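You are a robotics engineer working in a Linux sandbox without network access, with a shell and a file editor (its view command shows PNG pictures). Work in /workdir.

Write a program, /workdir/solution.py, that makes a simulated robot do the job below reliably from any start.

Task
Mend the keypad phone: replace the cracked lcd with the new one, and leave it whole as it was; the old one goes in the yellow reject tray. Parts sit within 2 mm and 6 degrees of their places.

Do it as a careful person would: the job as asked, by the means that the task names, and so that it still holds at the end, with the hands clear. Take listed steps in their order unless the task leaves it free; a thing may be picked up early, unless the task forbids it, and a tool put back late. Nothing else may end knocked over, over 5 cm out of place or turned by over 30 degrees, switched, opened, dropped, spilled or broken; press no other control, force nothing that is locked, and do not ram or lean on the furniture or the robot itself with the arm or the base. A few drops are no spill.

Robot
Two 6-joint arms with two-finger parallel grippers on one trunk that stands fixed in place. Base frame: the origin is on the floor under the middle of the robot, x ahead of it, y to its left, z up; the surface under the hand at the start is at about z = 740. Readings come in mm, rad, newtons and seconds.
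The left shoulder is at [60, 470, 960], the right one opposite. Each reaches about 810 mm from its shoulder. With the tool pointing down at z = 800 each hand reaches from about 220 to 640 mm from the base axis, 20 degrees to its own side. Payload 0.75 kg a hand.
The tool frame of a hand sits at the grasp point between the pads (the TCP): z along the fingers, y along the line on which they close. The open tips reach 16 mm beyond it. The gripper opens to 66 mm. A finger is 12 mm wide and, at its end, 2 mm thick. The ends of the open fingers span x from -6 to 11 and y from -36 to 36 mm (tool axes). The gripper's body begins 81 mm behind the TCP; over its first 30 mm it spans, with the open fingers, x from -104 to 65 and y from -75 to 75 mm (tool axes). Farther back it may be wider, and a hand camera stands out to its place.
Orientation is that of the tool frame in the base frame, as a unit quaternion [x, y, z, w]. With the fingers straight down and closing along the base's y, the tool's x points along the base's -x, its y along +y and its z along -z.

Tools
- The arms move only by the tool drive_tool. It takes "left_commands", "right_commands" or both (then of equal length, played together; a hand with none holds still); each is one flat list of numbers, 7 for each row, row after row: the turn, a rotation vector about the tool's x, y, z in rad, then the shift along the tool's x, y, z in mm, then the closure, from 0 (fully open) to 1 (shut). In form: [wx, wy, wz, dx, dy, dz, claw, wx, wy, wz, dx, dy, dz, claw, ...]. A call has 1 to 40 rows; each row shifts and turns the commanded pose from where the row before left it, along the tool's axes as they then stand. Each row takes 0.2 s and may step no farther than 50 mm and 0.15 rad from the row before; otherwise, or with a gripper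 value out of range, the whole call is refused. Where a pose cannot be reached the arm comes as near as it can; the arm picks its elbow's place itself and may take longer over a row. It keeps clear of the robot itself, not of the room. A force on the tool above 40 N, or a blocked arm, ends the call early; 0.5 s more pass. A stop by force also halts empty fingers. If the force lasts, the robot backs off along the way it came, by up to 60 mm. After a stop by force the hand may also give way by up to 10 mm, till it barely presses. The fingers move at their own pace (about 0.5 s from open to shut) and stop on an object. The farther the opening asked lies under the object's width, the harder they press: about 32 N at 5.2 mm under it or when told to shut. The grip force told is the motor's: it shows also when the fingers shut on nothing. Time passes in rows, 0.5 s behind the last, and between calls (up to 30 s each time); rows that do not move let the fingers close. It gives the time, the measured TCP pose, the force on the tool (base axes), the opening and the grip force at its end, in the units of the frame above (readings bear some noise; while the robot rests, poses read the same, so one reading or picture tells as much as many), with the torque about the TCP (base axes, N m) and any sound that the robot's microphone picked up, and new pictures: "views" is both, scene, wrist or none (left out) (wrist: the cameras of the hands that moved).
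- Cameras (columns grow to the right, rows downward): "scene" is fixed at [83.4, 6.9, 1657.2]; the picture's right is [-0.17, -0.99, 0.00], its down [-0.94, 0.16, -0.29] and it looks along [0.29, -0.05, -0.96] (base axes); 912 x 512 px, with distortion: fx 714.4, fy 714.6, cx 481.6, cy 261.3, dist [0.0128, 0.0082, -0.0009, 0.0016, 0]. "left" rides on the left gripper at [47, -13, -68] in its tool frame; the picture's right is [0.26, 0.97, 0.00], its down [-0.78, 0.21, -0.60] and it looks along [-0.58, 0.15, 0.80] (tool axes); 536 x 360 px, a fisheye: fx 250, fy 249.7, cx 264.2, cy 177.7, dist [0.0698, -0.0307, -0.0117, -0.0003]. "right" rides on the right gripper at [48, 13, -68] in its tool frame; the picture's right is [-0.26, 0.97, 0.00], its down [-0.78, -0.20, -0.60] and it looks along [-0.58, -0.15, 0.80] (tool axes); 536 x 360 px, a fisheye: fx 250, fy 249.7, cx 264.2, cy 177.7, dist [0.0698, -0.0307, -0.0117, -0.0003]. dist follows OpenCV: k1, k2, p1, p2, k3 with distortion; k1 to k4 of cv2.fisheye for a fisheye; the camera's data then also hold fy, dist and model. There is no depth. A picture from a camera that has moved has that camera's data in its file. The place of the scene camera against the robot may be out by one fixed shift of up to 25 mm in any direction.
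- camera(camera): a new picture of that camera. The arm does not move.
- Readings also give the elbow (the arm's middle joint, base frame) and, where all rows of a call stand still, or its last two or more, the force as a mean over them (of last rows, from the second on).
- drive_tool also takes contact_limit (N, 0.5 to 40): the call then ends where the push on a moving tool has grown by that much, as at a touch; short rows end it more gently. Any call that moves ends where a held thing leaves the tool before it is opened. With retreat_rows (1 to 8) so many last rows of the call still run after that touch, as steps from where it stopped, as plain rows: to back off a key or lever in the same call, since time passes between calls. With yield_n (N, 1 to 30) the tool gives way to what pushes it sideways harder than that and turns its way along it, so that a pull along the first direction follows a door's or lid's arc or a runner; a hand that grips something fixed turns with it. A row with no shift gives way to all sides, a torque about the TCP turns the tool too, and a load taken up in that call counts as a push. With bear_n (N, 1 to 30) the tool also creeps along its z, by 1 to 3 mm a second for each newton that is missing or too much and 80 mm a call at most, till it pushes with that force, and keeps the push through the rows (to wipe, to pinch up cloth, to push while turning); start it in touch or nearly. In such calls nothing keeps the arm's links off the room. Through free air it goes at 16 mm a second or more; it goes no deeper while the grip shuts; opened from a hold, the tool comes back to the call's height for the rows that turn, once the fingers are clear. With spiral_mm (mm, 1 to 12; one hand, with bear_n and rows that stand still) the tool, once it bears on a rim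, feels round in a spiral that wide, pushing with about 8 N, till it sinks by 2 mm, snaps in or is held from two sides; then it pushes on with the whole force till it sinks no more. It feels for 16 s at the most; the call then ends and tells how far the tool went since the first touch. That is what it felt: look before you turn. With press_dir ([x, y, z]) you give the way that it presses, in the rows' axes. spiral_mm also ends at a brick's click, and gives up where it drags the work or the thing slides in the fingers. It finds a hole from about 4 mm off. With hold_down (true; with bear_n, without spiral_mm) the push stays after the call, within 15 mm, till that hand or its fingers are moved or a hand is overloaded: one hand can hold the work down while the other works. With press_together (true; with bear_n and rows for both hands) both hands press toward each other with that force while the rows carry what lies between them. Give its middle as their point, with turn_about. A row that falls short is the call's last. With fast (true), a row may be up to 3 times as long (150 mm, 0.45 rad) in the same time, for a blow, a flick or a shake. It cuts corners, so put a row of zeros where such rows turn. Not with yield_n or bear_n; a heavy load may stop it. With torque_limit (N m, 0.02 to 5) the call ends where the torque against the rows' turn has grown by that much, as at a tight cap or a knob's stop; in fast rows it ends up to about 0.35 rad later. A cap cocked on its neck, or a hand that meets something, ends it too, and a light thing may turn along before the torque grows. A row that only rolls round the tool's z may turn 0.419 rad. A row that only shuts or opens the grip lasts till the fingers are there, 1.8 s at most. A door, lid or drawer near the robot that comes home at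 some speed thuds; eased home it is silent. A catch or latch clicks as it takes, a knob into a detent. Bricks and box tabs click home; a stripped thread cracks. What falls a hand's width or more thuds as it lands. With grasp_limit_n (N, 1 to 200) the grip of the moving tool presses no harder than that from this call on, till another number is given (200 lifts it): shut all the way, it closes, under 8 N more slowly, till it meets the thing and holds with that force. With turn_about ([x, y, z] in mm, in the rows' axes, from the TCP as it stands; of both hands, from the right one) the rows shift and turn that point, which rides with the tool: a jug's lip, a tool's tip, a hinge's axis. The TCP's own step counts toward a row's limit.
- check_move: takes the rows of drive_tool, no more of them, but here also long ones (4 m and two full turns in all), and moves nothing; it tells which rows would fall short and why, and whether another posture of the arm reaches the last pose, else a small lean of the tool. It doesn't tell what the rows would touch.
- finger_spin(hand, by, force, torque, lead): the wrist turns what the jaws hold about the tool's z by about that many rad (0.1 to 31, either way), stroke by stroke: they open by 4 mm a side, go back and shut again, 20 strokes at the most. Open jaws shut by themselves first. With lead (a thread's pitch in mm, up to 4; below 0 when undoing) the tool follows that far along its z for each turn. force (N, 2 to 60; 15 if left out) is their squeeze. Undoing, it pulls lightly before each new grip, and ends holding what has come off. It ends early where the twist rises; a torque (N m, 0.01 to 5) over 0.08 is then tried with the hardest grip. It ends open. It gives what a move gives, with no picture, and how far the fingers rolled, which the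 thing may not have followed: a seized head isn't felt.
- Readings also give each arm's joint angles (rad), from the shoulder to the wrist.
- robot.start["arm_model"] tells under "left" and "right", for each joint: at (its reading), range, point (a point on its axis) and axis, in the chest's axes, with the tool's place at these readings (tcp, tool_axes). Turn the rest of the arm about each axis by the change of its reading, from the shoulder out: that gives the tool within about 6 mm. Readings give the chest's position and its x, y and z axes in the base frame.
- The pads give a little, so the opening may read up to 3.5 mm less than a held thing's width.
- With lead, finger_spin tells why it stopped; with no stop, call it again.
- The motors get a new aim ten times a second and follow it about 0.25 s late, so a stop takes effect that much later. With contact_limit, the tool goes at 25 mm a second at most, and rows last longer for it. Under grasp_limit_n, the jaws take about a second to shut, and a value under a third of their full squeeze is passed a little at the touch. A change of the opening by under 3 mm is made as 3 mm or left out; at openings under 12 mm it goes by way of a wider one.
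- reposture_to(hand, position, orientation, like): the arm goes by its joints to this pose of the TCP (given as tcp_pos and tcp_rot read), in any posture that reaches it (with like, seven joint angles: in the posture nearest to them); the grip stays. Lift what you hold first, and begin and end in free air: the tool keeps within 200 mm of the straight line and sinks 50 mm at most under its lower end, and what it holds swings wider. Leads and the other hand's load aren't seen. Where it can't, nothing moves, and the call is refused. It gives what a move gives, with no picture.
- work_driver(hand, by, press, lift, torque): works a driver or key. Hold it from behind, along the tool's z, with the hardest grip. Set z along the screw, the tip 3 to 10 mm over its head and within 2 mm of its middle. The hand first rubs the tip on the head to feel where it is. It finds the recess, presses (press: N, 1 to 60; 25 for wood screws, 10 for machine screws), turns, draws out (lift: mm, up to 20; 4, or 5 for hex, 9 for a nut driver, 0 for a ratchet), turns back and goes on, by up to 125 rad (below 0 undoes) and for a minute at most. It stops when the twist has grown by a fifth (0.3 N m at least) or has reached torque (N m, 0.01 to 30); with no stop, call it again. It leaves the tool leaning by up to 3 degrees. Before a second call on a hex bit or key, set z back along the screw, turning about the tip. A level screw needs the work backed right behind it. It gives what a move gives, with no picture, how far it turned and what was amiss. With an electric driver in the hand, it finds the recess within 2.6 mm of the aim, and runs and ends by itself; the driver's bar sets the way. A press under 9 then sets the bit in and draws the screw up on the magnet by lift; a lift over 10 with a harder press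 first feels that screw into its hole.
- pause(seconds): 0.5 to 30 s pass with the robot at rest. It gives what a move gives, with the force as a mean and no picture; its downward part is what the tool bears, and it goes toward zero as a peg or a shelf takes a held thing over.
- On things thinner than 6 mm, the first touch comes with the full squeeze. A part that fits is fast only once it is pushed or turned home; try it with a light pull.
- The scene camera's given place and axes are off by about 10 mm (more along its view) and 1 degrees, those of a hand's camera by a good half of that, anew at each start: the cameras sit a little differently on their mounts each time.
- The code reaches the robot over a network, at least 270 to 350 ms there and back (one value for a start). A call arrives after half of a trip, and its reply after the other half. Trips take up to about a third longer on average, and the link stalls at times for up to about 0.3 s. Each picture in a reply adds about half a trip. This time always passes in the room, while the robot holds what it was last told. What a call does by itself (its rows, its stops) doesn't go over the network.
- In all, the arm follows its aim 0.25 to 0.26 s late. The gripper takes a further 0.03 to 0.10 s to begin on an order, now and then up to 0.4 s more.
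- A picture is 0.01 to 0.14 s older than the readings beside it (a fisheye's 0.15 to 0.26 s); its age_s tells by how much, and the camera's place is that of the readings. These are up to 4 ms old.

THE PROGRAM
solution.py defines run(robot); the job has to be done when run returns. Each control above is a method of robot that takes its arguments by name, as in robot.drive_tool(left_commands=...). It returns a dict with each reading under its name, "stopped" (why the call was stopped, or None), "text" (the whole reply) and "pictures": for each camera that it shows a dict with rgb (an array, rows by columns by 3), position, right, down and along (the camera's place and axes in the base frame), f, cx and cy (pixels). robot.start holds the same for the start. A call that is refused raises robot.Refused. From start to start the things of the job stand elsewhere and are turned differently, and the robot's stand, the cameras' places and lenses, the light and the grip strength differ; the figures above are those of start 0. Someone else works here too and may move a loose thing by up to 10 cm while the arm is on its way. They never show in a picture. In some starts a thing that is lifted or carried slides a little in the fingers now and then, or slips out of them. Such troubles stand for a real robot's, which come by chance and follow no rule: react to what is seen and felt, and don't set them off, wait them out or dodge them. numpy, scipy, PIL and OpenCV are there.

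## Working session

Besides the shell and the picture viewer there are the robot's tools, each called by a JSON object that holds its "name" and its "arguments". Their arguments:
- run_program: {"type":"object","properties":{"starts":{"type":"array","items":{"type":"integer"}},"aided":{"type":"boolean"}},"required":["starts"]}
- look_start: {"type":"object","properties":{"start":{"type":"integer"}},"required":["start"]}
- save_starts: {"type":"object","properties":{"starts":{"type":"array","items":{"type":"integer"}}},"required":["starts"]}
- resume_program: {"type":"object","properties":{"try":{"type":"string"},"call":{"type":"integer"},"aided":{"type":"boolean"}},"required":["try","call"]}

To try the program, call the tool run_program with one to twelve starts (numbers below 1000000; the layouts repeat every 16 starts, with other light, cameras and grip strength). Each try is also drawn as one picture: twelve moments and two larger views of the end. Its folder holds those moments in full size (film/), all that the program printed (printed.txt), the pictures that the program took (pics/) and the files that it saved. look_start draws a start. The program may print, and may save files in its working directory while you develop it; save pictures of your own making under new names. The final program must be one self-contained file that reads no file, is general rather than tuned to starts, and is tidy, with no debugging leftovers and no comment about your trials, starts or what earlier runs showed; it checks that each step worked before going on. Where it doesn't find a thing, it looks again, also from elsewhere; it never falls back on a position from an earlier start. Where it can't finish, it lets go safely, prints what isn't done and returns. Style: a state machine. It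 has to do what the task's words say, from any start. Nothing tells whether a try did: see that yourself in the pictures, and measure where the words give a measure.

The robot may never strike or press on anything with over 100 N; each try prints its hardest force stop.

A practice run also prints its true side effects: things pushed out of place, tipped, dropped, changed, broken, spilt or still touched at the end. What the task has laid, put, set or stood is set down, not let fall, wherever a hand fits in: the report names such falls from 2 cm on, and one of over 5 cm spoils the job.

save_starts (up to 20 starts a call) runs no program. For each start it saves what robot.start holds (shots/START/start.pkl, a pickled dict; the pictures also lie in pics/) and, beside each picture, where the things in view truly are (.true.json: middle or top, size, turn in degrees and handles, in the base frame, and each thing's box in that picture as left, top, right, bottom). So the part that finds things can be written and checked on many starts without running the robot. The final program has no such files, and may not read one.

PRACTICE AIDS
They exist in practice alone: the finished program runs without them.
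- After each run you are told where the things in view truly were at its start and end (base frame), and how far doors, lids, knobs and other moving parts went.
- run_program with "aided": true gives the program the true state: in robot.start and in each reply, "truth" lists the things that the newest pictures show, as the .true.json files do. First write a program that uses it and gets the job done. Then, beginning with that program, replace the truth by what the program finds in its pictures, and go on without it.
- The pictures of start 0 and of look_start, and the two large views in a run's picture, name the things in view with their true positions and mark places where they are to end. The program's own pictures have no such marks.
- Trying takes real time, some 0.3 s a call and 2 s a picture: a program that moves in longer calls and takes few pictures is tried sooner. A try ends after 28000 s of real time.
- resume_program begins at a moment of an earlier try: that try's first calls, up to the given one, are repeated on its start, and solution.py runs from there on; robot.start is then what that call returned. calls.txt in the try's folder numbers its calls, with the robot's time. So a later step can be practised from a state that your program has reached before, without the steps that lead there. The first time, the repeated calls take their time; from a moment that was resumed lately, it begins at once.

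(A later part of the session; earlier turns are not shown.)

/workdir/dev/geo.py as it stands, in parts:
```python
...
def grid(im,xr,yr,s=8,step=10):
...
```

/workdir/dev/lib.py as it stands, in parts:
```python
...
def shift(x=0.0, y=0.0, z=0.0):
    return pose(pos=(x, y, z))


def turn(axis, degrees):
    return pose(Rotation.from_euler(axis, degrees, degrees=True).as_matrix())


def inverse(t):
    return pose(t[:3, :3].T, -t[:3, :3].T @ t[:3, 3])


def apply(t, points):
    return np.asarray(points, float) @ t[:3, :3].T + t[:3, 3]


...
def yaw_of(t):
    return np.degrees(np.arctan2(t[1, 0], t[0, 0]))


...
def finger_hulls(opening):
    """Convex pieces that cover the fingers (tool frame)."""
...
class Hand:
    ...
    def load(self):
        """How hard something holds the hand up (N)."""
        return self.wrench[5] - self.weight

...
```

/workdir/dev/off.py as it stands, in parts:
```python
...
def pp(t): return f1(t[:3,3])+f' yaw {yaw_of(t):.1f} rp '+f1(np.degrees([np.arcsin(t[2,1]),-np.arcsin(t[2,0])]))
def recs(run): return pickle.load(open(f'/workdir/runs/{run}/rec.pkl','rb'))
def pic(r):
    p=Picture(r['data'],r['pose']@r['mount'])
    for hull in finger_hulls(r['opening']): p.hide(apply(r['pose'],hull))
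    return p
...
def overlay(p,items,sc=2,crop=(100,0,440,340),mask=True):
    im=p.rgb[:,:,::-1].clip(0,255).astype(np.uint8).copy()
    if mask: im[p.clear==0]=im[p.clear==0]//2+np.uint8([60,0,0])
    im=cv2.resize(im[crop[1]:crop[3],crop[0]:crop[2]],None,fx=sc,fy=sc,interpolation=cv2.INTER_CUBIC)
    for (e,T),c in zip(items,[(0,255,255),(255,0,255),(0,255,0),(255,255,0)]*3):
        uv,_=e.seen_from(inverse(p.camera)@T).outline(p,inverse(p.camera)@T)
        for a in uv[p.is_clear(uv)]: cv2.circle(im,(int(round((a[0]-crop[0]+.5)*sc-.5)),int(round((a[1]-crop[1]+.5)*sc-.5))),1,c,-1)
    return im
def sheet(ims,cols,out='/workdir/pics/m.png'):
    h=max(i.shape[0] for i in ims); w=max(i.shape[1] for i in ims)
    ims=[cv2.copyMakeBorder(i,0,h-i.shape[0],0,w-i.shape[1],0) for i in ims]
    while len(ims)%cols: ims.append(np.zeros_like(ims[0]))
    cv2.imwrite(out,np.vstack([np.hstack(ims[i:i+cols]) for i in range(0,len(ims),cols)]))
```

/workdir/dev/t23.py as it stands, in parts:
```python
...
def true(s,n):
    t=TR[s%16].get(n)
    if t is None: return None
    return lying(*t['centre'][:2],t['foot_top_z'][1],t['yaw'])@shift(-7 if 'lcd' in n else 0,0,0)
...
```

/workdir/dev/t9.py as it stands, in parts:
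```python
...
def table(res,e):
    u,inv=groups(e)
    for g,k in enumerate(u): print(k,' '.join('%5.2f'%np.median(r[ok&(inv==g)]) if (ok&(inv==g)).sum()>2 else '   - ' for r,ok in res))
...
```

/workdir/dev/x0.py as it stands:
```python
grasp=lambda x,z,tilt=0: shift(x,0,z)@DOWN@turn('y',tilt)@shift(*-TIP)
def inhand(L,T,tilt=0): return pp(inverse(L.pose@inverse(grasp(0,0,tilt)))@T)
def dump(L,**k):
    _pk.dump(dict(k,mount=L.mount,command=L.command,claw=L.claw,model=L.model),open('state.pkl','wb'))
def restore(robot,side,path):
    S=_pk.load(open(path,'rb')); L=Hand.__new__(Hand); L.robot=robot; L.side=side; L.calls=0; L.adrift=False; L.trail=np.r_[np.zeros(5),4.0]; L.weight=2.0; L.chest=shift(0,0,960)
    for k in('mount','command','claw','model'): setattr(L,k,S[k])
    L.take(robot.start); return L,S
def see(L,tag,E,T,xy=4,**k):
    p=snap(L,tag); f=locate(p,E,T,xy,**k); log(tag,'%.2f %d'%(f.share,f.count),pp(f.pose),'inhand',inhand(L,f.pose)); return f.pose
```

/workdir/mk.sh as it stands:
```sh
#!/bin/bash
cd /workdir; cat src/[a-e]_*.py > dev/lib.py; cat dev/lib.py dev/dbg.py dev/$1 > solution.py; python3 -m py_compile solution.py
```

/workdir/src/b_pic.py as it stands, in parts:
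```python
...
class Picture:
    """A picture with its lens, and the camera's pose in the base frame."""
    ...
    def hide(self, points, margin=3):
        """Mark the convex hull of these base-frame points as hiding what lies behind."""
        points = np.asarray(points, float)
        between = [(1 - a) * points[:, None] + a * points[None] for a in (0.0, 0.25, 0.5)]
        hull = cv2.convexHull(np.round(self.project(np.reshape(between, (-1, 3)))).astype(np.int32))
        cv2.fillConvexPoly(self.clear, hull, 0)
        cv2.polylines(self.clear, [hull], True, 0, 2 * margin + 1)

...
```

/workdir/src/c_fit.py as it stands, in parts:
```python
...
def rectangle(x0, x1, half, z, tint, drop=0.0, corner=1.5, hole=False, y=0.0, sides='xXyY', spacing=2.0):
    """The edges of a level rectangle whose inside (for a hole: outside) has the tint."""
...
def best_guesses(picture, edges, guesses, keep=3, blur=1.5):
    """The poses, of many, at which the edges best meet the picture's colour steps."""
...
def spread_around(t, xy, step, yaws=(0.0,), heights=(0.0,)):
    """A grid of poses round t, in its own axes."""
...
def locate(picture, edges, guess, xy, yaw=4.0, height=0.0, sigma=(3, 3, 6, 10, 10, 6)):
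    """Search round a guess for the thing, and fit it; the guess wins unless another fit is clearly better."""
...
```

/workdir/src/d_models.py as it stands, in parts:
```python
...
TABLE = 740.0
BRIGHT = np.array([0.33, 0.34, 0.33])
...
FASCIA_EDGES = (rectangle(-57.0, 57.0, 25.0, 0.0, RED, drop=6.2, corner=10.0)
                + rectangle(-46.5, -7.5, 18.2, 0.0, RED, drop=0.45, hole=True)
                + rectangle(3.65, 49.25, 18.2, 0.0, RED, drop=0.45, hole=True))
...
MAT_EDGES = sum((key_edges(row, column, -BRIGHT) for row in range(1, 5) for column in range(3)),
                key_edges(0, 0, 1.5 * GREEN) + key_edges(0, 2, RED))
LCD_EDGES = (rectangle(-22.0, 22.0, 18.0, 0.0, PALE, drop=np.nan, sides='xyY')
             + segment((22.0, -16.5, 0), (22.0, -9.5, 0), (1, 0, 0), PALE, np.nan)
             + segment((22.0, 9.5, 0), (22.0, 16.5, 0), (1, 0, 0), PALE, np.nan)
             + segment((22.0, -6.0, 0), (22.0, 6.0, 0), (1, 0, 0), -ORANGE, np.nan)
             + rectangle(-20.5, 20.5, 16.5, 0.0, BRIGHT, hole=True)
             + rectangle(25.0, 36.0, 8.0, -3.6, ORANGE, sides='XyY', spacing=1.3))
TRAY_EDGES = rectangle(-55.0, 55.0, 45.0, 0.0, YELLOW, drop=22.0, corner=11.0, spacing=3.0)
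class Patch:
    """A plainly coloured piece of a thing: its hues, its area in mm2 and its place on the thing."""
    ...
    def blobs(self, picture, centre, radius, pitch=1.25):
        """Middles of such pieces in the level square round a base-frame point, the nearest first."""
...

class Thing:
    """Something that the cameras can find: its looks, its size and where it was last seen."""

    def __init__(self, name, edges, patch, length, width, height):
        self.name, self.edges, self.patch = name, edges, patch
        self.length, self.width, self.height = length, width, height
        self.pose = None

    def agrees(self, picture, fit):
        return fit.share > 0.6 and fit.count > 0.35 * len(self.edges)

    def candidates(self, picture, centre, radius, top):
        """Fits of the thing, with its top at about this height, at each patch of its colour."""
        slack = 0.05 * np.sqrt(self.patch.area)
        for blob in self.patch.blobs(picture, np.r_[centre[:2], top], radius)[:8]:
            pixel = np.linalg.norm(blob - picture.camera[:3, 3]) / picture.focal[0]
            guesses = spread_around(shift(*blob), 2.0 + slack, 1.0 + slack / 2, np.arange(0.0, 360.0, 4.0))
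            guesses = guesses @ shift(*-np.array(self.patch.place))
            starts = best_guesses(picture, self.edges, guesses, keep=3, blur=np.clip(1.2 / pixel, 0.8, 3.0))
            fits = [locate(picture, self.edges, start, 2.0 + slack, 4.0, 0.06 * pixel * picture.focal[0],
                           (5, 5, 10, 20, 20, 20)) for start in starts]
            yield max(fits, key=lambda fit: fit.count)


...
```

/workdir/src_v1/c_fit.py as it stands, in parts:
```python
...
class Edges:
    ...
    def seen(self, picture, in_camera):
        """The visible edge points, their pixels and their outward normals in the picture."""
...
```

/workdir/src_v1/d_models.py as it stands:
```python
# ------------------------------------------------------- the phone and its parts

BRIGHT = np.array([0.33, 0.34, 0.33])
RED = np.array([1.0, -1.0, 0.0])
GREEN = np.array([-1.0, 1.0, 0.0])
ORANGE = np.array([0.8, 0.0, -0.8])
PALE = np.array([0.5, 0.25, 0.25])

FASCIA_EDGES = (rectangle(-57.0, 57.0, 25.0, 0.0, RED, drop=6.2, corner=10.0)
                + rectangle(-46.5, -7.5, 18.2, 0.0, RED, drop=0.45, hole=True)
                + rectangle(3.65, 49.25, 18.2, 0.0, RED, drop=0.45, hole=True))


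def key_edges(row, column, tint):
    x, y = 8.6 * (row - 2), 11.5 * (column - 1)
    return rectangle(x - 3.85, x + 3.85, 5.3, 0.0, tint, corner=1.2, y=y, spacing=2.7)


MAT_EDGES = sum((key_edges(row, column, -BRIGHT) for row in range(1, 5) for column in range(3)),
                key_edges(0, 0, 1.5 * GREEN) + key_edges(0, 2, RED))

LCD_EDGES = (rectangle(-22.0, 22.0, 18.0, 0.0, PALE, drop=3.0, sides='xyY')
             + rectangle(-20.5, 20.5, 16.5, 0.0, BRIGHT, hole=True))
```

View /workdir/pics/m.png

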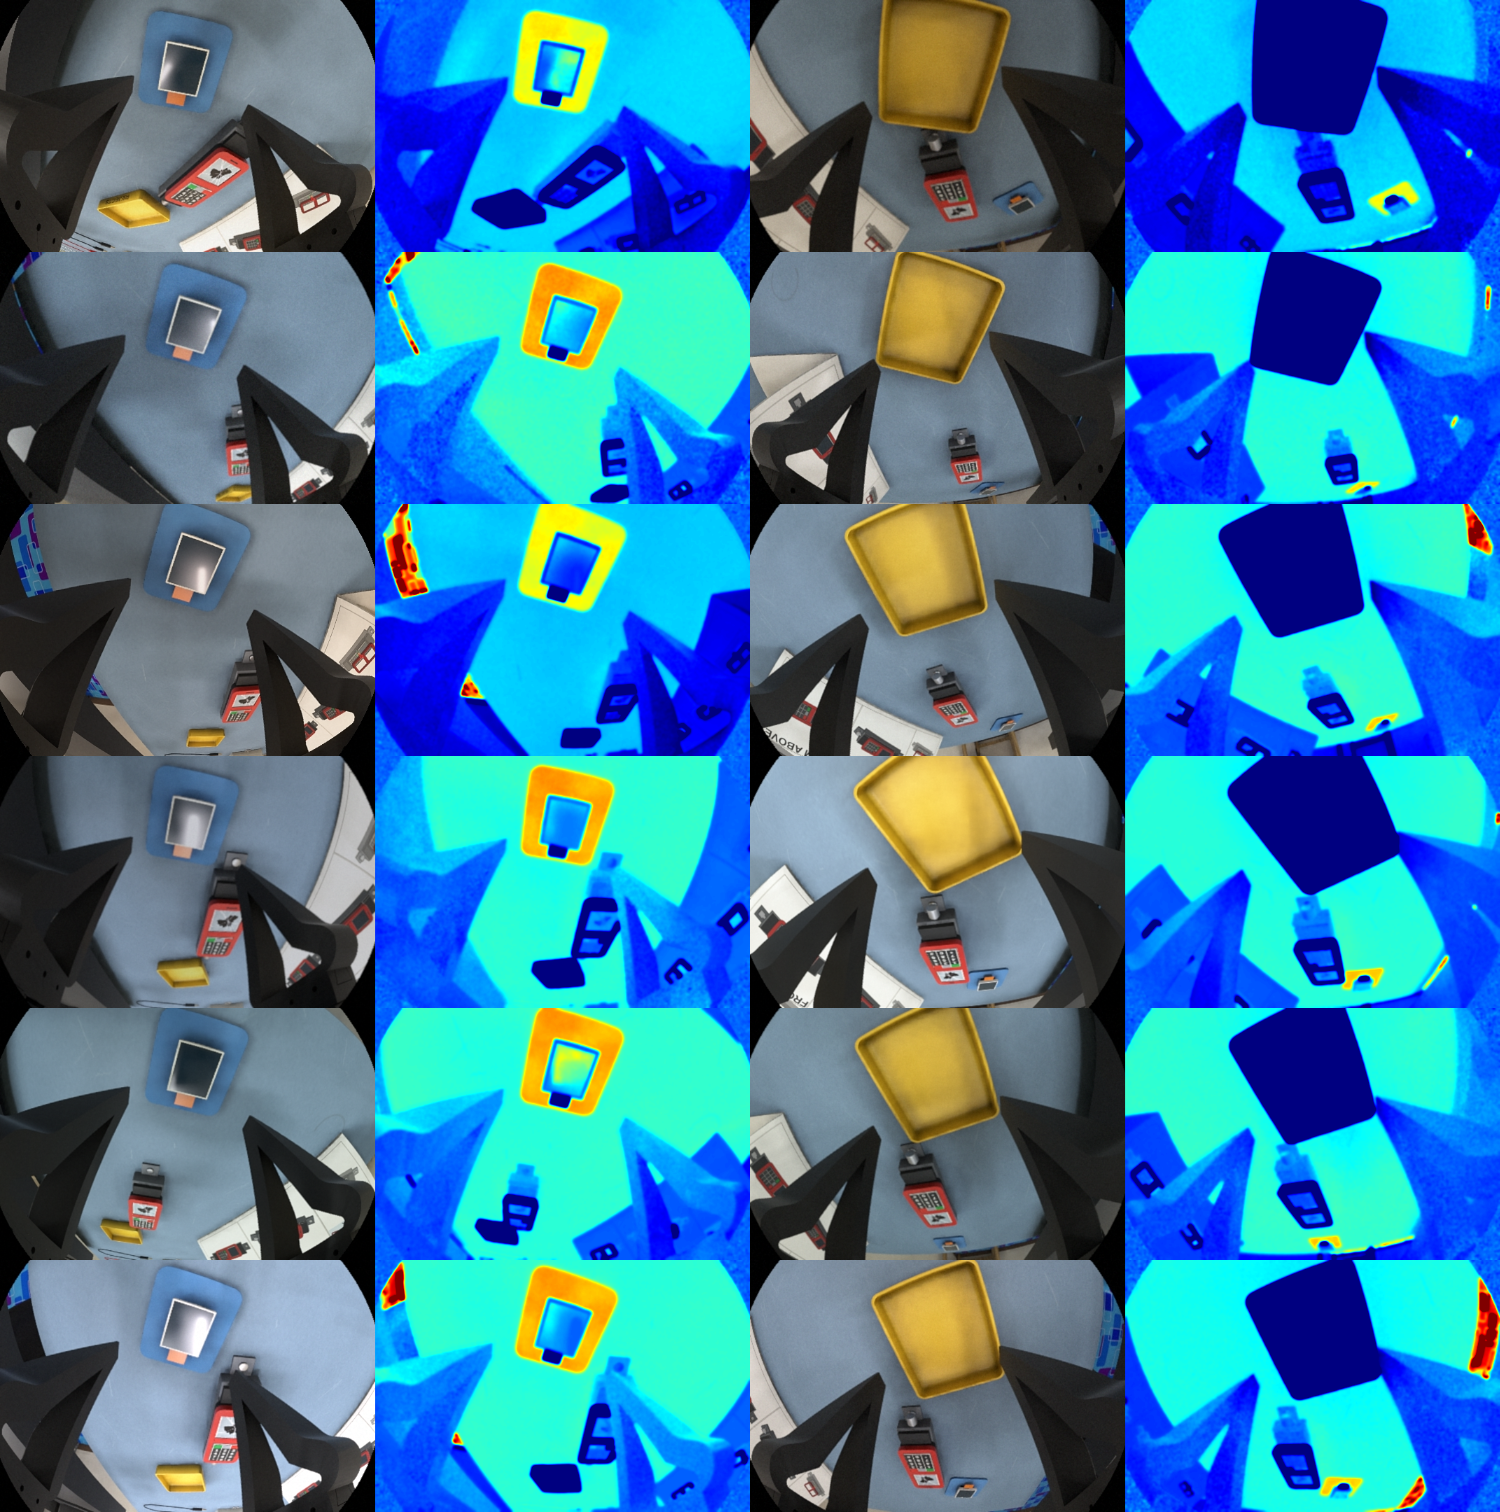

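```bash
cd /workdir; rm -rf src_v2; cp -r src src_v2; python3 - <<'E'
s=open('src/d_models.py').read()
head=s[:s.index('class Thing:')]
tail='''def grid(xs, ys, z=0.0):
    return np.stack(np.meshgrid(xs, ys, z), -1).reshape(-1, 3)


class Surface:
    """The table as one picture shows it: its usual tone and brightness."""

    AREA = grid(np.arange(200.0, 480.0, 6.0), np.arange(-350.0, 350.0, 6.0), TABLE)

    def __init__(self, picture):
        self.picture = picture
        tone, light = self.looks(self.AREA)
        counts, bins = np.histogram(tone, np.arange(-0.1, 0.25, 0.005))
        self.tone = bins[np.convolve(counts, np.ones(7), 'same').argmax()] + 0.0025
        self.light = np.median(np.r_[light[np.abs(tone - self.tone) < 0.02], 0.0])

    def looks(self, points):
        """How much bluer than red, and how bright, those of the points are that are in view."""
        colours, in_view = self.picture.colours(points)
        colours = colours[in_view]
        return (colours[:, 2] - colours[:, 0]) / (colours.sum(1) + 30.0), colours.sum(1)

    def covered(self, points):
        """How many of the points show something other than the table."""
        return int((np.abs(self.looks(points)[0] - self.tone) > 0.04).sum())

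    def is_paper(self, points):
        tone, light = self.looks(points)
        return ((np.abs(tone - self.tone + 0.1) < 0.06) & (light > 0.9 * self.light)).sum() > 0.35 * len(tone)


class Thing:
    """Something that the cameras can find: its looks, its size and where it was last seen."""

    def __init__(self, name, edges, patch, size, top):
        self.name, self.edges, self.patch, self.top = name, edges, patch, top
        self.length, self.width, self.height = size
        self.pose = None

    def rim(self, margin=0.0):
        """Points round the thing's top, in its own frame."""
        x, y = self.length / 2 + margin, self.width / 2 + margin
        return rectangle(-x, x, y, 0.0, BRIGHT, corner=0.0, spacing=8.0).point

    def agrees(self, picture, fit):
        return fit.share > 0.6 and fit.count > 0.35 * len(self.edges)

    def fits_at(self, picture, blob):
        """Fits of the thing, turned any way, with its patch of colour at this point."""
        slack = 0.05 * np.sqrt(self.patch.area)
        distance = np.linalg.norm(blob - picture.camera[:3, 3])
        guesses = spread_around(shift(*blob), 2.0 + slack, 1.0 + slack / 2, np.arange(0.0, 360.0, 4.0))
        starts = best_guesses(picture, self.edges, guesses @ shift(*-np.array(self.patch.place)),
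                              blur=np.clip(1.2 * picture.focal[0] / distance, 0.8, 3.0))
        if np.linalg.norm(self.patch.place) < 5.0:
            starts = starts[:2] + [starts[0] @ turn('z', 180.0)]
        return [locate(picture, self.edges, start, 2.0 + slack, 4.0, 0.06 * distance, (5, 5, 10, 20, 20, 20))
                for start in starts]

    def search(self, picture, centre, radius):
        """The best fit within a square round a point, leaving out pictures of the thing on paper."""
        surface, found = Surface(picture), []
        for blob in self.patch.blobs(picture, np.asarray(centre, float), radius)[:10]:
            if not surface.is_paper(blob + self.rim(14.0) + 0.0):
                fit = max(self.fits_at(picture, blob), key=lambda fit: fit.count)
                if self.agrees(picture, fit) and not surface.is_paper(apply(fit.pose, self.rim(12.0))):
                    found.append(fit)
        return max(found, key=lambda fit: fit.count, default=None)


class Part(Thing):
    """A part of the phone, with the way to grasp it across its width and the push that it needs.

    seat is its pose in the phone, noted before it was taken out.
    """

    def __init__(self, name, edges, patch, size, top, spread, depth, push):
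        super().__init__(name, edges, patch, size, top)
        self.spread, self.depth, self.push = spread, depth, push
        self.seat = None


class Lcd(Part):
    """The two LCDs differ only in the blot on the cracked one's glass."""

    def __init__(self, name, cracked, top):
        super().__init__(name, LCD_EDGES, Patch((10, 38), 0.28, 200.0, (28.5, 0.0, 0.0)), (44.0, 36.0, 5.5), top,
                         spread=48.0, depth=2.4, push=20.0)
        self.cracked = cracked

    def blot(self, picture, fit):
        glass = grid(np.arange(-17.0, 17.1), np.arange(-13.0, 13.1))
        light = picture.colours(apply(fit.pose, glass))[0].mean(1).reshape(27, 35)
        return np.std(light - cv2.GaussianBlur(light, (0, 0), 3.0)) / (np.percentile(light, 90) + 30.0)


def new_things():
    fascia = Part('fascia', FASCIA_EDGES, Patch((-18, 16), 0.38, 2600.0, (-2.0, 0.0, 0.0)), (114.0, 50.0, 7.0),
                  TABLE + 34.0, spread=60.0, depth=4.6, push=28.0)
    mat = Part('key mat', MAT_EDGES, Patch((85, 170), 0.25, 80.0, (-17.2, -11.5, 0.0)), (48.0, 35.0, 7.2),
               TABLE + 35.0, spread=48.0, depth=2.7, push=8.0)
    tray = Thing('tray', TRAY_EDGES, Patch((36, 65), 0.45, 10500.0, (0.0, 0.0, 0.0)), (110.0, 90.0, 22.0), TABLE + 22.0)
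    return fascia, mat, Lcd('cracked lcd', True, TABLE + 32.5), Lcd('new lcd', False, TABLE + 17.0), tray
'''
open('src/d_models.py','w').write(head+tail)
E
./mk.sh x0.py; cd dev; cat > t26.py <<'E'
from t23 import *
F,M,O,N,T=new_things()
def masked(r):
    p=Picture(r['data'])
    if r['pose'] is not None:
        for h in finger_hulls(66): p.hide(apply(r['pose'],h),6)
    return p
for s in(0,1,2,3,4,5,10,12):
    for r in pickle.load(open(f'/workdir/runs/021_start{s}/sv.pkl','rb')):
        p=masked(r); out=[]; t0=time.time()
        for th,n in((F,'fascia'),(N,'new lcd'),(T,'reject tray')):
            X=true(s,n); f=th.search(p,[420.,0,th.top],450)
            if f is None: out.append(' '*24); continue
            d=inverse(X)@f.pose if X is not None else np.eye(4); ok=np.hypot(*d[:2,3])<60
            out.append(f"{n[:3] if ok else '!!'+n[:3]} {f.share:.2f}/{f.count} {np.hypot(*d[:2,3]):.0f},{d[2,3]:.0f} y{yaw_of(d):.0f}".ljust(24)+(' b%.3f'%N.blot(p,f) if th is N else ''))
        print(s,r['tag'][:6].ljust(6),'%.1fs'%(time.time()-t0),' | '.join(out))
E
python3 t26.py
```

```text
0 scene  3.1s fas 0.98/277 24,-16 y1   | new 0.75/101 30,-8 y-1   b0.007 | rej 1.00/108 20,-27 y-179
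0 left0  2.0s                          | new 0.67/91 17,2 y3      b0.037 |                         
0 left1  2.6s fas 0.97/230 7,5 y2      | new 0.69/92 16,-1 y1     b0.055 |                         
0 right0 2.0s                          |                          | rej 1.00/92 14,10 y-1   
0 right1 2.9s fas 0.94/262 21,12 y0    |                          | rej 1.00/104 17,10 y0   
1 scene  2.7s fas 0.99/280 15,-8 y0    | new 0.93/126 16,-5 y-1   b0.005 | rej 1.00/108 13,-10 y-0 
1 left0  2.4s                          | new 0.70/94 7,-1 y2      b0.022 | rej 0.99/80 16,-6 y-176 
1 left1  2.0s fas 0.95/263 5,1 y2      |                          |                         
1 right0 2.5s                          |                          | rej 0.94/82 21,12 y-178 
1 right1 2.1s                          |                          |                         
2 scene  2.4s                          |                          | rej 0.66/71 26,-8 y179  
2 left0  1.1s                          | new 0.77/104 18,-3 y-3   b0.017 |                         
2 left1  1.9s fas 0.92/251 12,-7 y-3   | new 0.79/107 20,3 y-3    b0.010 |                         
2 right0 2.2s                          |                          | rej 1.00/87 17,-10 y-3  
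2 right1 2.1s fas 0.96/224 17,5 y-2    |                          | rej 1.00/69 22,-6 y-1   
3 scene  1.5s fas 0.98/275 14,0 y-0    | new 0.75/101 14,5 y0     b0.011 | rej 1.00/108 12,-1 y-0  
3 left0  1.7s fas 0.82/221 20,-7 y178  | new 0.71/65 33,19 y-1    b0.072 |                         
3 left1  1.5s fas 0.85/241 18,9 y-2    |                          |                         
3 right0 2.6s fas 0.92/146 22,-12 y-0  |                          | rej 0.98/106 2,-2 y-1   
3 right1 3.0s                          |                          | rej 0.97/75 6,-0 y-1    
4 scene  3.1s fas 0.98/277 9,-2 y0     | new 0.75/101 8,3 y-1     b0.006 | rej 1.00/108 10,-9 y-180
4 left0  1.7s                          | new 0.87/118 12,-5 y-5   b0.006 |                         
4 left1  2.2s fas 0.97/273 5,-7 y-3    | new 0.95/128 15,-0 y-3   b0.005 |                         
4 right0 2.8s                          | new 0.70/95 11,14 y-2    b0.010 | rej 1.00/95 9,-15 y-1   
4 right1 3.3s fas 0.86/243 13,-5 y-1   |                          | rej 1.00/108 16,-15 y-1 
5 scene  3.0s fas 0.99/279 35,-2 y0    | new 0.87/117 37,3 y-1    b0.011 | rej 0.99/107 26,-26 y-1 
5 left0  2.1s                          |                          |                         
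5 left1  3.5s fas 0.98/275 11,-10 y-4  |                          | !!rej 0.60/65 78,8 y-95 
5 right0 1.3s                          |                          | rej 1.00/108 8,0 y-0    
5 right1 2.9s fas 0.91/258 11,3 y1     |                          | rej 1.00/108 10,2 y0    
10 scene  3.7s fas 0.98/276 21,3 y-0    | new 0.76/102 19,11 y-1   b0.014 | rej 1.00/108 22,-4 y179 
10 left0  3.1s                          | new 0.62/84 32,16 y-2    b0.061 |                         
10 left1  4.0s fas 0.98/232 24,11 y0    |                          | rej 1.00/70 28,8 y179   
10 right0 1.9s                          |                          | rej 0.94/78 14,-16 y177 
10 right1 3.3s fas 0.92/260 13,-11 y-3  | new 0.61/83 26,-7 y-8    b0.048 | rej 0.99/100 14,-12 y176
12 scene  3.3s fas 0.99/279 38,3 y-1    | new 0.72/97 37,21 y-3    b0.014 | rej 1.00/108 42,8 y-1   
12 left0  1.6s                          | new 0.70/94 22,14 y-3    b0.034 |                         
12 left1  3.0s fas 0.82/230 33,-7 y-177 | new 0.73/98 24,9 y-3     b0.010 |                         
12 right0 1.2s                          |                          |                         
12 right1 1.5s fas 0.89/252 8,4 y4      |                          |                         
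```

```bash
cd /workdir; python3 - <<'E'
s=open('src/d_models.py').read()
a=s.index('    def fits_at('); b=s.index('class Part(Thing)')
s=s[:a]+'''    def fit_at(self, picture, blob):
        """The best fit of the thing, turned any way, with its patch of colour at this point."""
        slack = 0.05 * np.sqrt(self.patch.area)
        distance = np.linalg.norm(blob - picture.camera[:3, 3])

        def best_from(starts):
            return max((locate(picture, self.edges, start, 2.0 + slack, 4.0, 0.06 * distance, (5, 5, 10, 20, 20, 20))
                        for start in starts), key=lambda fit: fit.count)

        guesses = spread_around(shift(*blob), 2.0 + slack, 1.0 + slack / 2, np.arange(0.0, 360.0, 4.0))
        fit = best_from(best_guesses(picture, self.edges, guesses @ shift(*-np.array(self.patch.place)),
                                     blur=np.clip(1.2 * picture.focal[0] / distance, 0.8, 3.0)))
        return best_from([fit.pose, fit.pose @ turn('z', 180.0)])

    def search(self, picture, centre, radius):
        """The best fit within a square round a point, leaving out pictures of the thing on paper."""
        surface, found = Surface(picture), []
        for blob in self.patch.blobs(picture, np.asarray(centre, float), radius)[:10]:
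            if not surface.is_paper(blob + self.rim(14.0)):
                fit = self.fit_at(picture, blob)
                if self.agrees(picture, fit) and not surface.is_paper(apply(fit.pose, self.rim(12.0))):
                    found.append(fit)
        return max(found, key=lambda fit: fit.count, default=None)


'''+s[b:]
open('src/d_models.py','w').write(s)
E
./mk.sh x0.py; cd dev; python3 t26.py | grep -c 'fas.*y-\?17[0-9] *| .*|' ; cat > t27.py <<'E'
from t23 import *
F,M,O,N,T=new_things(); ims=[]
for s in (1,3,7,8,13,15):
    for r in recs(f'027_start{s}'):
        p=pic(r); t0=time.time()
        th,n=(N,'new lcd') if r['tag'][0]=='n' else (T,'reject tray')
        X=true(s,n); f=th.search(p,X[:3,3]+[20,-20,0],150)
        if f is None: print(s,r['tag'],'none'); continue
        f2=locate(p,th.edges,f.pose,3)
        print(s,r['tag'],'%.1fs %.2f/%d %.2f/%d'%(time.time()-t0,f.share,f.count,f2.share,f2.count),pp(inverse(X)@f.pose),pp(inverse(X)@f2.pose),'b%.3f'%N.blot(p,f) if th is N else '')
        if r['tag']=='n20': ims.append(overlay(p,[(th.edges,f2.pose)],3,(180,20,370,260)))
sheet(ims,3)
for run in sorted(glob.glob('/workdir/runs/0*/rec.pkl')):
    for r in pickle.load(open(run,'rb')):
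        if not run.split('/')[3][:3] in('017','022','026'): continue
        p=pic(r); c=r['pose'][:3,3].copy(); c[2]=772
        f=O.search(p,c,60)
        if f is not None: print(run.split('/')[3],r['tag'],'%.2f/%d b%.3f'%(f.share,f.count,O.blot(p,f)))
E
python3 t27.py
```

```text
1
1 n130 2.0s 0.94/147 0.95/148 [4.7 -4.7 0.7] yaw 3.2 rp [1.8 0.1] [4.7 -4.7 0.6] yaw 3.3 rp [2.2 0.1] b0.044
1 n60 1.2s 0.92/143 0.92/143 [3.9 -4.5 0.8] yaw 2.8 rp [0.0 -0.3] [3.9 -4.5 0.8] yaw 2.8 rp [0.0 -0.3] b0.067
1 n20 1.4s 0.91/142 0.91/142 [3.4 -4.1 1.0] yaw 2.8 rp [-0.6 -0.4] [3.4 -4.1 1.0] yaw 2.8 rp [-0.6 -0.4] b0.065
1 t130 1.8s 1.00/100 1.00/100 [-7.0 -5.5 0.2] yaw -178.1 rp [0.9 -2.2] [-7.0 -5.5 0.2] yaw -178.1 rp [0.9 -2.2] 
1 t60 1.8s 1.00/88 1.00/88 [-4.8 -4.8 0.0] yaw -178.2 rp [0.8 -1.8] [-4.8 -4.8 0.0] yaw -178.2 rp [0.8 -1.8] 
1 t20 1.6s 1.00/52 1.00/52 [-3.9 -4.2 0.3] yaw -178.3 rp [1.1 -1.8] [-3.9 -4.2 0.3] yaw -178.3 rp [1.1 -1.8] 
3 n130 0.9s 0.72/112 0.72/112 [1.1 9.0 -5.8] yaw -0.4 rp [6.8 -1.4] [1.2 9.0 -6.2] yaw -0.4 rp [7.5 -1.6] b0.015
3 n60 1.1s 0.88/137 0.87/136 [2.2 5.5 -1.0] yaw -0.3 rp [4.2 1.7] [2.2 5.5 -1.0] yaw -0.3 rp [4.3 1.7] b0.026
3 n20 0.7s 0.85/132 0.85/132 [3.5 4.0 -0.3] yaw -0.9 rp [2.3 1.9] [3.5 4.0 -0.3] yaw -0.9 rp [2.3 1.9] b0.053
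3 t130 2.9s 1.00/108 1.00/108 [-2.1 -1.5 -0.3] yaw 179.0 rp [-0.1 -0.5] [-2.1 -1.5 -0.3] yaw 179.0 rp [-0.1 -0.6] 
3 t60 2.5s 1.00/103 1.00/103 [-1.7 -2.2 -0.7] yaw 179.0 rp [-0.3 -0.6] [-1.7 -2.2 -0.7] yaw 179.0 rp [-0.2 -0.6] 
3 t20 2.1s 1.00/71 1.00/71 [-1.4 -2.5 -0.8] yaw 179.0 rp [-0.0 -0.7] [-1.4 -2.5 -0.8] yaw 179.0 rp [-0.0 -0.7] 
7 n130 1.1s 0.93/145 0.93/145 [-8.4 0.7 -2.1] yaw -2.7 rp [2.3 2.7] [-8.4 0.7 -2.1] yaw -2.6 rp [2.4 2.8] b0.017
7 n60 0.9s 0.90/121 0.90/121 [-4.6 0.6 -1.2] yaw -3.5 rp [-0.3 2.6] [-4.6 0.6 -1.2] yaw -3.5 rp [-0.3 2.6] b0.031
7 n20 0.7s 0.92/124 0.92/124 [-2.8 0.2 -1.1] yaw -3.6 rp [-0.4 2.5] [-2.8 0.2 -1.1] yaw -3.6 rp [-0.4 2.5] b0.055
7 t130 2.3s 1.00/97 1.00/97 [4.4 10.8 -3.0] yaw -174.0 rp [-3.3 3.4] [4.4 10.8 -3.0] yaw -174.0 rp [-3.3 3.4] 
7 t60 2.9s 1.00/93 1.00/93 [-0.1 5.2 -3.6] yaw -173.3 rp [-2.7 3.1] [-0.1 5.2 -3.6] yaw -173.3 rp [-2.7 3.1] 
7 t20 3.3s 1.00/61 1.00/61 [-2.7 2.5 -3.5] yaw -172.9 rp [-2.7 2.8] [-2.7 2.5 -3.5] yaw -172.9 rp [-2.7 2.8] 
8 n130 1.1s 0.65/101 0.71/111 [-5.2 1.0 -3.7] yaw 4.6 rp [2.8 0.1] [-6.0 0.5 1.6] yaw 4.4 rp [1.8 3.7] b0.017
8 n60 1.1s 0.83/129 0.82/128 [-3.7 0.8 -1.0] yaw 4.2 rp [2.4 1.7] [-3.7 0.8 -1.0] yaw 4.2 rp [2.5 1.6] b0.034
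8 n20 1.1s 0.93/145 0.93/145 [-2.7 1.1 -0.4] yaw 3.9 rp [0.5 2.1] [-2.7 1.1 -0.4] yaw 3.9 rp [0.5 2.1] b0.061
8 t130 2.1s 1.00/93 1.00/93 [-3.5 -6.3 -0.1] yaw -2.1 rp [-1.9 2.1] [-3.5 -6.3 -0.1] yaw -2.1 rp [-1.9 2.1] 
8 t60 1.5s 1.00/81 1.00/81 [-0.2 -3.3 -0.3] yaw -2.6 rp [-1.7 2.0] [-0.2 -3.3 -0.3] yaw -2.6 rp [-1.7 1.9] 
8 t20 3.6s 1.00/59 1.00/59 [1.7 -1.8 -0.3] yaw 177.2 rp [1.6 -1.7] [1.7 -1.8 -0.3] yaw 177.2 rp [1.7 -1.7] 
13 n130 1.0s 0.93/145 0.92/144 [-9.3 0.9 -3.2] yaw 0.3 rp [3.5 1.8] [-9.3 0.9 -3.3] yaw 0.3 rp [3.8 1.8] b0.014
13 n60 1.1s 0.94/147 0.94/147 [-7.1 1.4 -1.3] yaw -0.1 rp [0.4 2.8] [-7.1 1.4 -1.3] yaw -0.1 rp [0.4 2.7] b0.062
13 n20 1.2s 0.94/146 0.93/125 [-6.1 1.5 -0.8] yaw -0.3 rp [-0.6 2.6] [-6.1 1.5 -1.0] yaw -0.3 rp [-0.6 2.5] b0.061
13 t130 3.0s 1.00/106 1.00/106 [3.6 -0.6 -1.7] yaw 0.6 rp [-0.8 -0.4] [3.6 -0.6 -1.7] yaw 0.6 rp [-0.8 -0.4] 
13 t60 2.9s 1.00/92 1.00/92 [3.6 0.0 -1.4] yaw 0.6 rp [-0.6 -0.3] [3.6 0.0 -1.4] yaw 0.6 rp [-0.6 -0.4] 
13 t20 1.6s 1.00/68 1.00/68 [3.6 0.4 -1.0] yaw 0.5 rp [-0.5 -0.4] [3.6 0.4 -1.0] yaw 0.5 rp [-0.5 -0.4] 
15 n130 1.0s 0.83/129 0.83/129 [-7.2 6.4 -1.5] yaw -0.9 rp [4.0 3.4] [-7.1 6.4 -1.6] yaw -0.9 rp [4.1 3.4] b0.017
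15 n60 1.1s 0.85/132 0.85/132 [-3.9 3.8 -1.2] yaw -2.1 rp [1.9 3.5] [-3.9 3.8 -1.2] yaw -2.1 rp [1.9 3.5] b0.025
15 n20 1.1s 0.90/140 0.90/140 [-1.6 2.2 -1.2] yaw -2.5 rp [1.2 3.3] [-1.6 2.2 -1.2] yaw -2.5 rp [1.2 3.3] b0.048
15 t130 3.0s 1.00/108 1.00/108 [-13.3 -5.1 -0.2] yaw 175.2 rp [1.3 -4.2] [-13.3 -5.1 -0.2] yaw 175.2 rp [1.3 -4.2] 
15 t60 2.8s 1.00/96 1.00/96 [-6.5 -3.5 -0.7] yaw 174.5 rp [1.1 -3.6] [-6.5 -3.5 -0.7] yaw 174.5 rp [1.1 -3.6] 
15 t20 3.0s 1.00/71 1.00/71 [-3.1 -2.5 -0.9] yaw 174.1 rp [1.0 -3.3] [-3.1 -2.5 -0.9] yaw 174.1 rp [1.0 -3.3] 
017_start9 mat hover 0.78/105 b0.204
017_start9 lcd up 0.92/102 b0.154
022_start9 carried 0.92/101 b0.158
022_start9 pressed 0.89/99 b0.156
026_start9 carried 0.70/91 b0.212
026_start9 left 0.66/103 b0.207
```

View /workdir/pics/m.png

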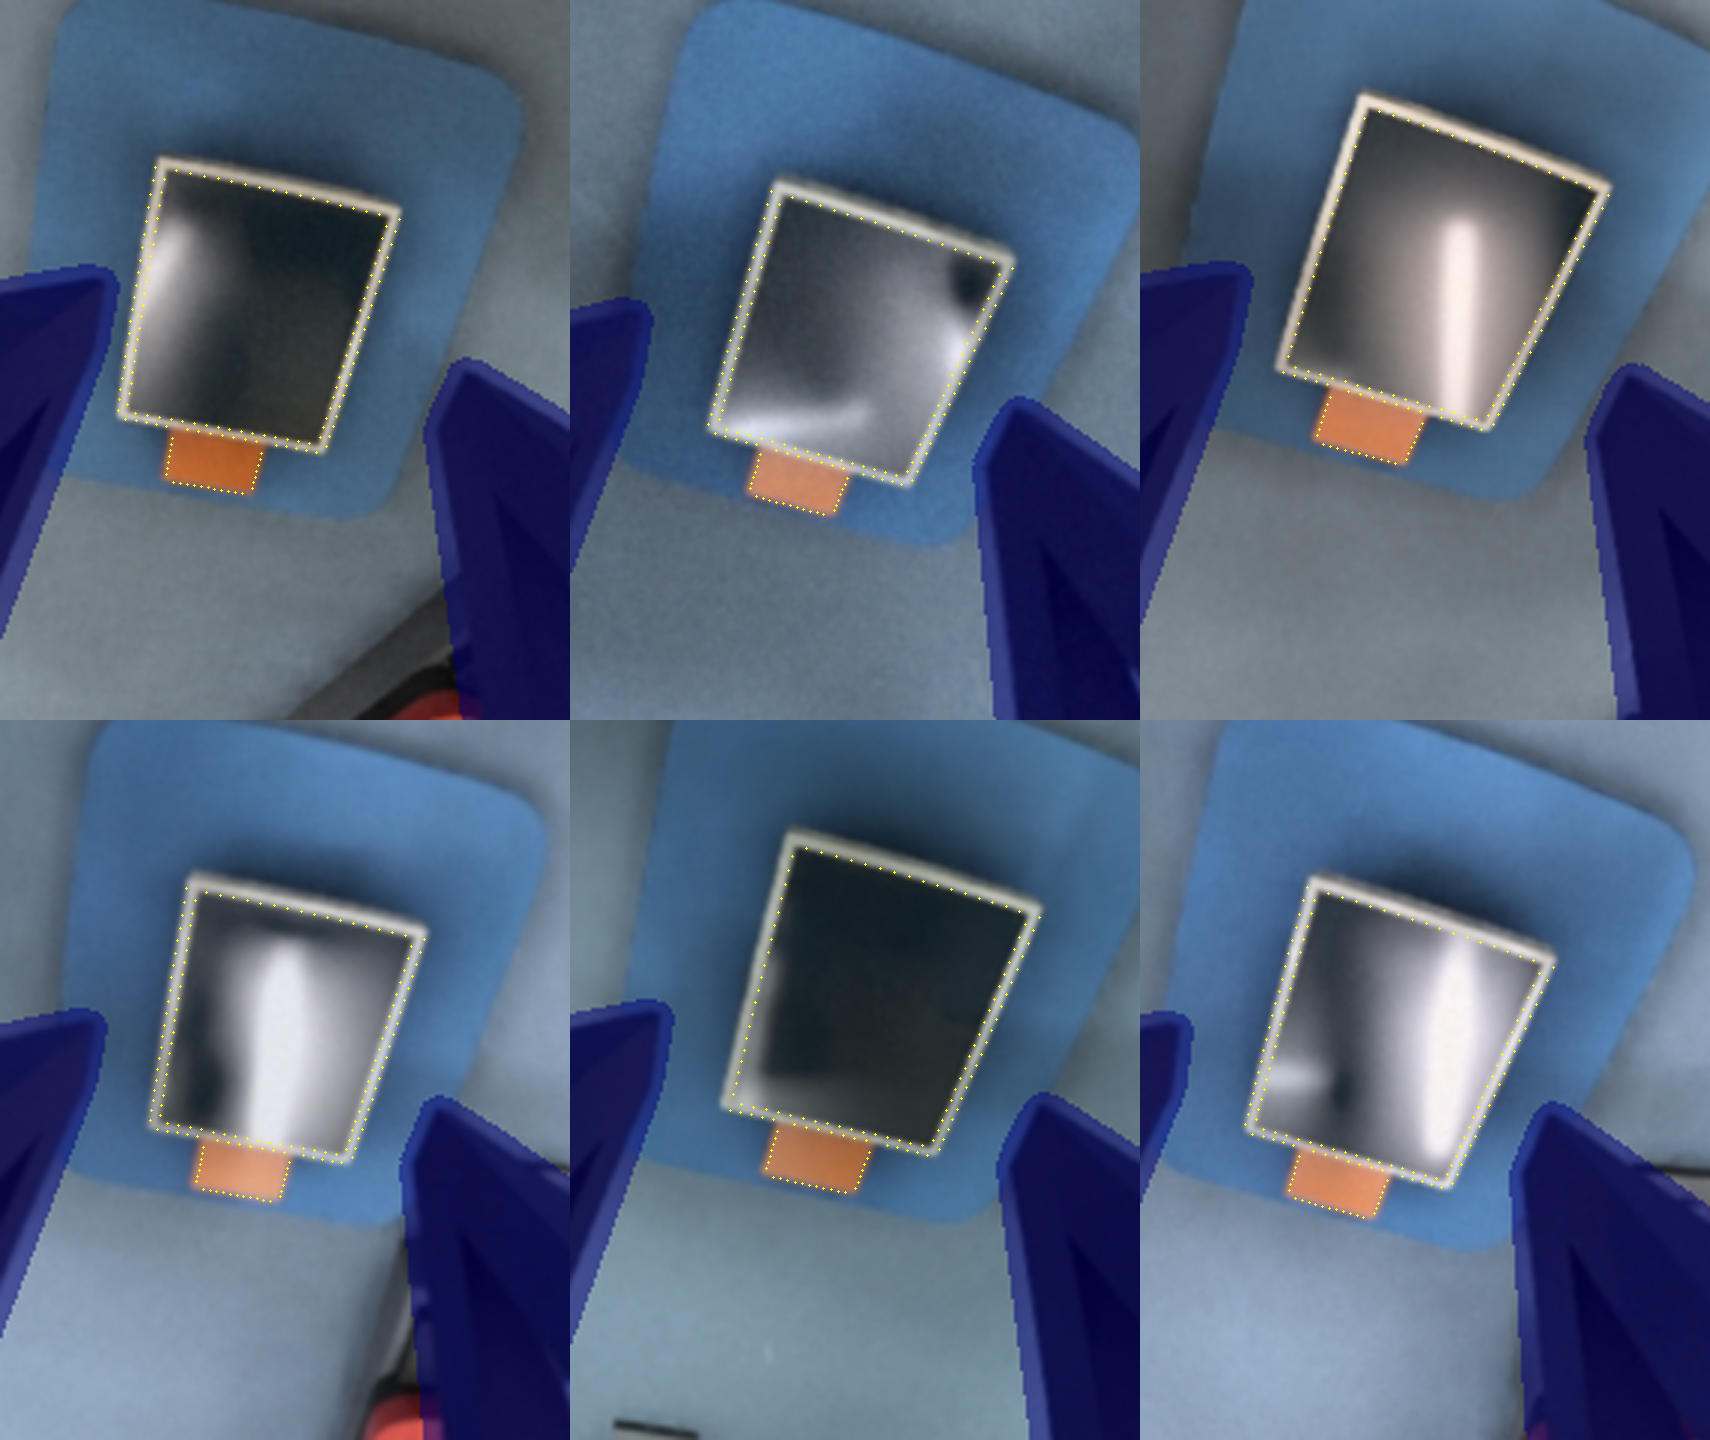

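```bash
cd /workdir/dev; cat > t28.py <<'E'
from t23 import *
F,M,O,N,T=new_things(); ims=[]
S=pickle.load(open('/workdir/runs/017_start9/state.pkl','rb')); C=S['G']@S['H']
for run in('017_start9','022_start9','026_start9'):
    print([r['tag'] for r in recs(run)])
    k=0
    for i,r in enumerate(recs(run)):
        if (run[:3]=='017' and 'lcd' in r['tag']) or (run[:3]!='017' and i<3):
            held=r['opening']<40
            p=Picture(r['data'],r['pose']@r['mount']) if held else pic(r)
            g=r['pose']@S['H'] if held else C
            f=locate(p,O.edges,g,3)
            print(run,r['tag'],r['opening'],'%.2f/%d'%(f.share,f.count),pp(inverse(g)@f.pose))
            ims.append(overlay(p,[(O.edges,f.pose)],2,(160,30,390,290)))
sheet(ims,4)
E
python3 t28.py
```

```text
['mat hover', 'mat held', 'mat up', 'mat parked', 'mat parked2', 'lcd hover', 'lcd hover2', 'lcd held', 'lcd up']
017_start9 lcd hover 48.8 0.91/142 [-0.2 0.1 -0.0] yaw 0.0 rp [-0.0 0.3]
017_start9 lcd hover2 48.8 0.92/143 [-0.2 -0.1 0.5] yaw -0.0 rp [-0.2 0.4]
017_start9 lcd held 34.8 0.88/137 [0.0 0.0 -0.0] yaw -0.0 rp [-0.0 0.1]
017_start9 lcd up 34.8 0.88/138 [0.0 -0.0 0.0] yaw -0.0 rp [-0.0 0.2]
['carried', 'pressed', 'left', 'high', 'low', 'held', 'up', 'carried', 'pressed', 'left', 'high', 'low', 'held', 'up', 'carried', 'pressed', 'left']
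022_start9 carried 34.8 0.90/140 [0.1 -0.0 0.4] yaw -0.1 rp [-0.2 0.3]
022_start9 pressed 34.8 0.88/137 [0.1 0.0 0.5] yaw -0.1 rp [-0.2 0.0]
022_start9 left 46.8 0.94/146 [0.0 -0.2 0.3] yaw 0.6 rp [-0.0 0.2]
['carried', 'pressed', 'left', 'high', 'low', 'held', 'up', 'carried', 'pressed', 'left', 'high', 'low', 'held', 'up', 'carried', 'pressed', 'left']
026_start9 carried 34.8 0.90/141 [0.1 0.0 0.4] yaw -0.2 rp [-0.2 0.2]
026_start9 pressed 34.8 0.92/143 [0.4 0.0 0.8] yaw -0.0 rp [1.0 5.8]
026_start9 left 46.8 0.90/141 [2.1 2.2 1.0] yaw -1.3 rp [0.0 0.0]
```

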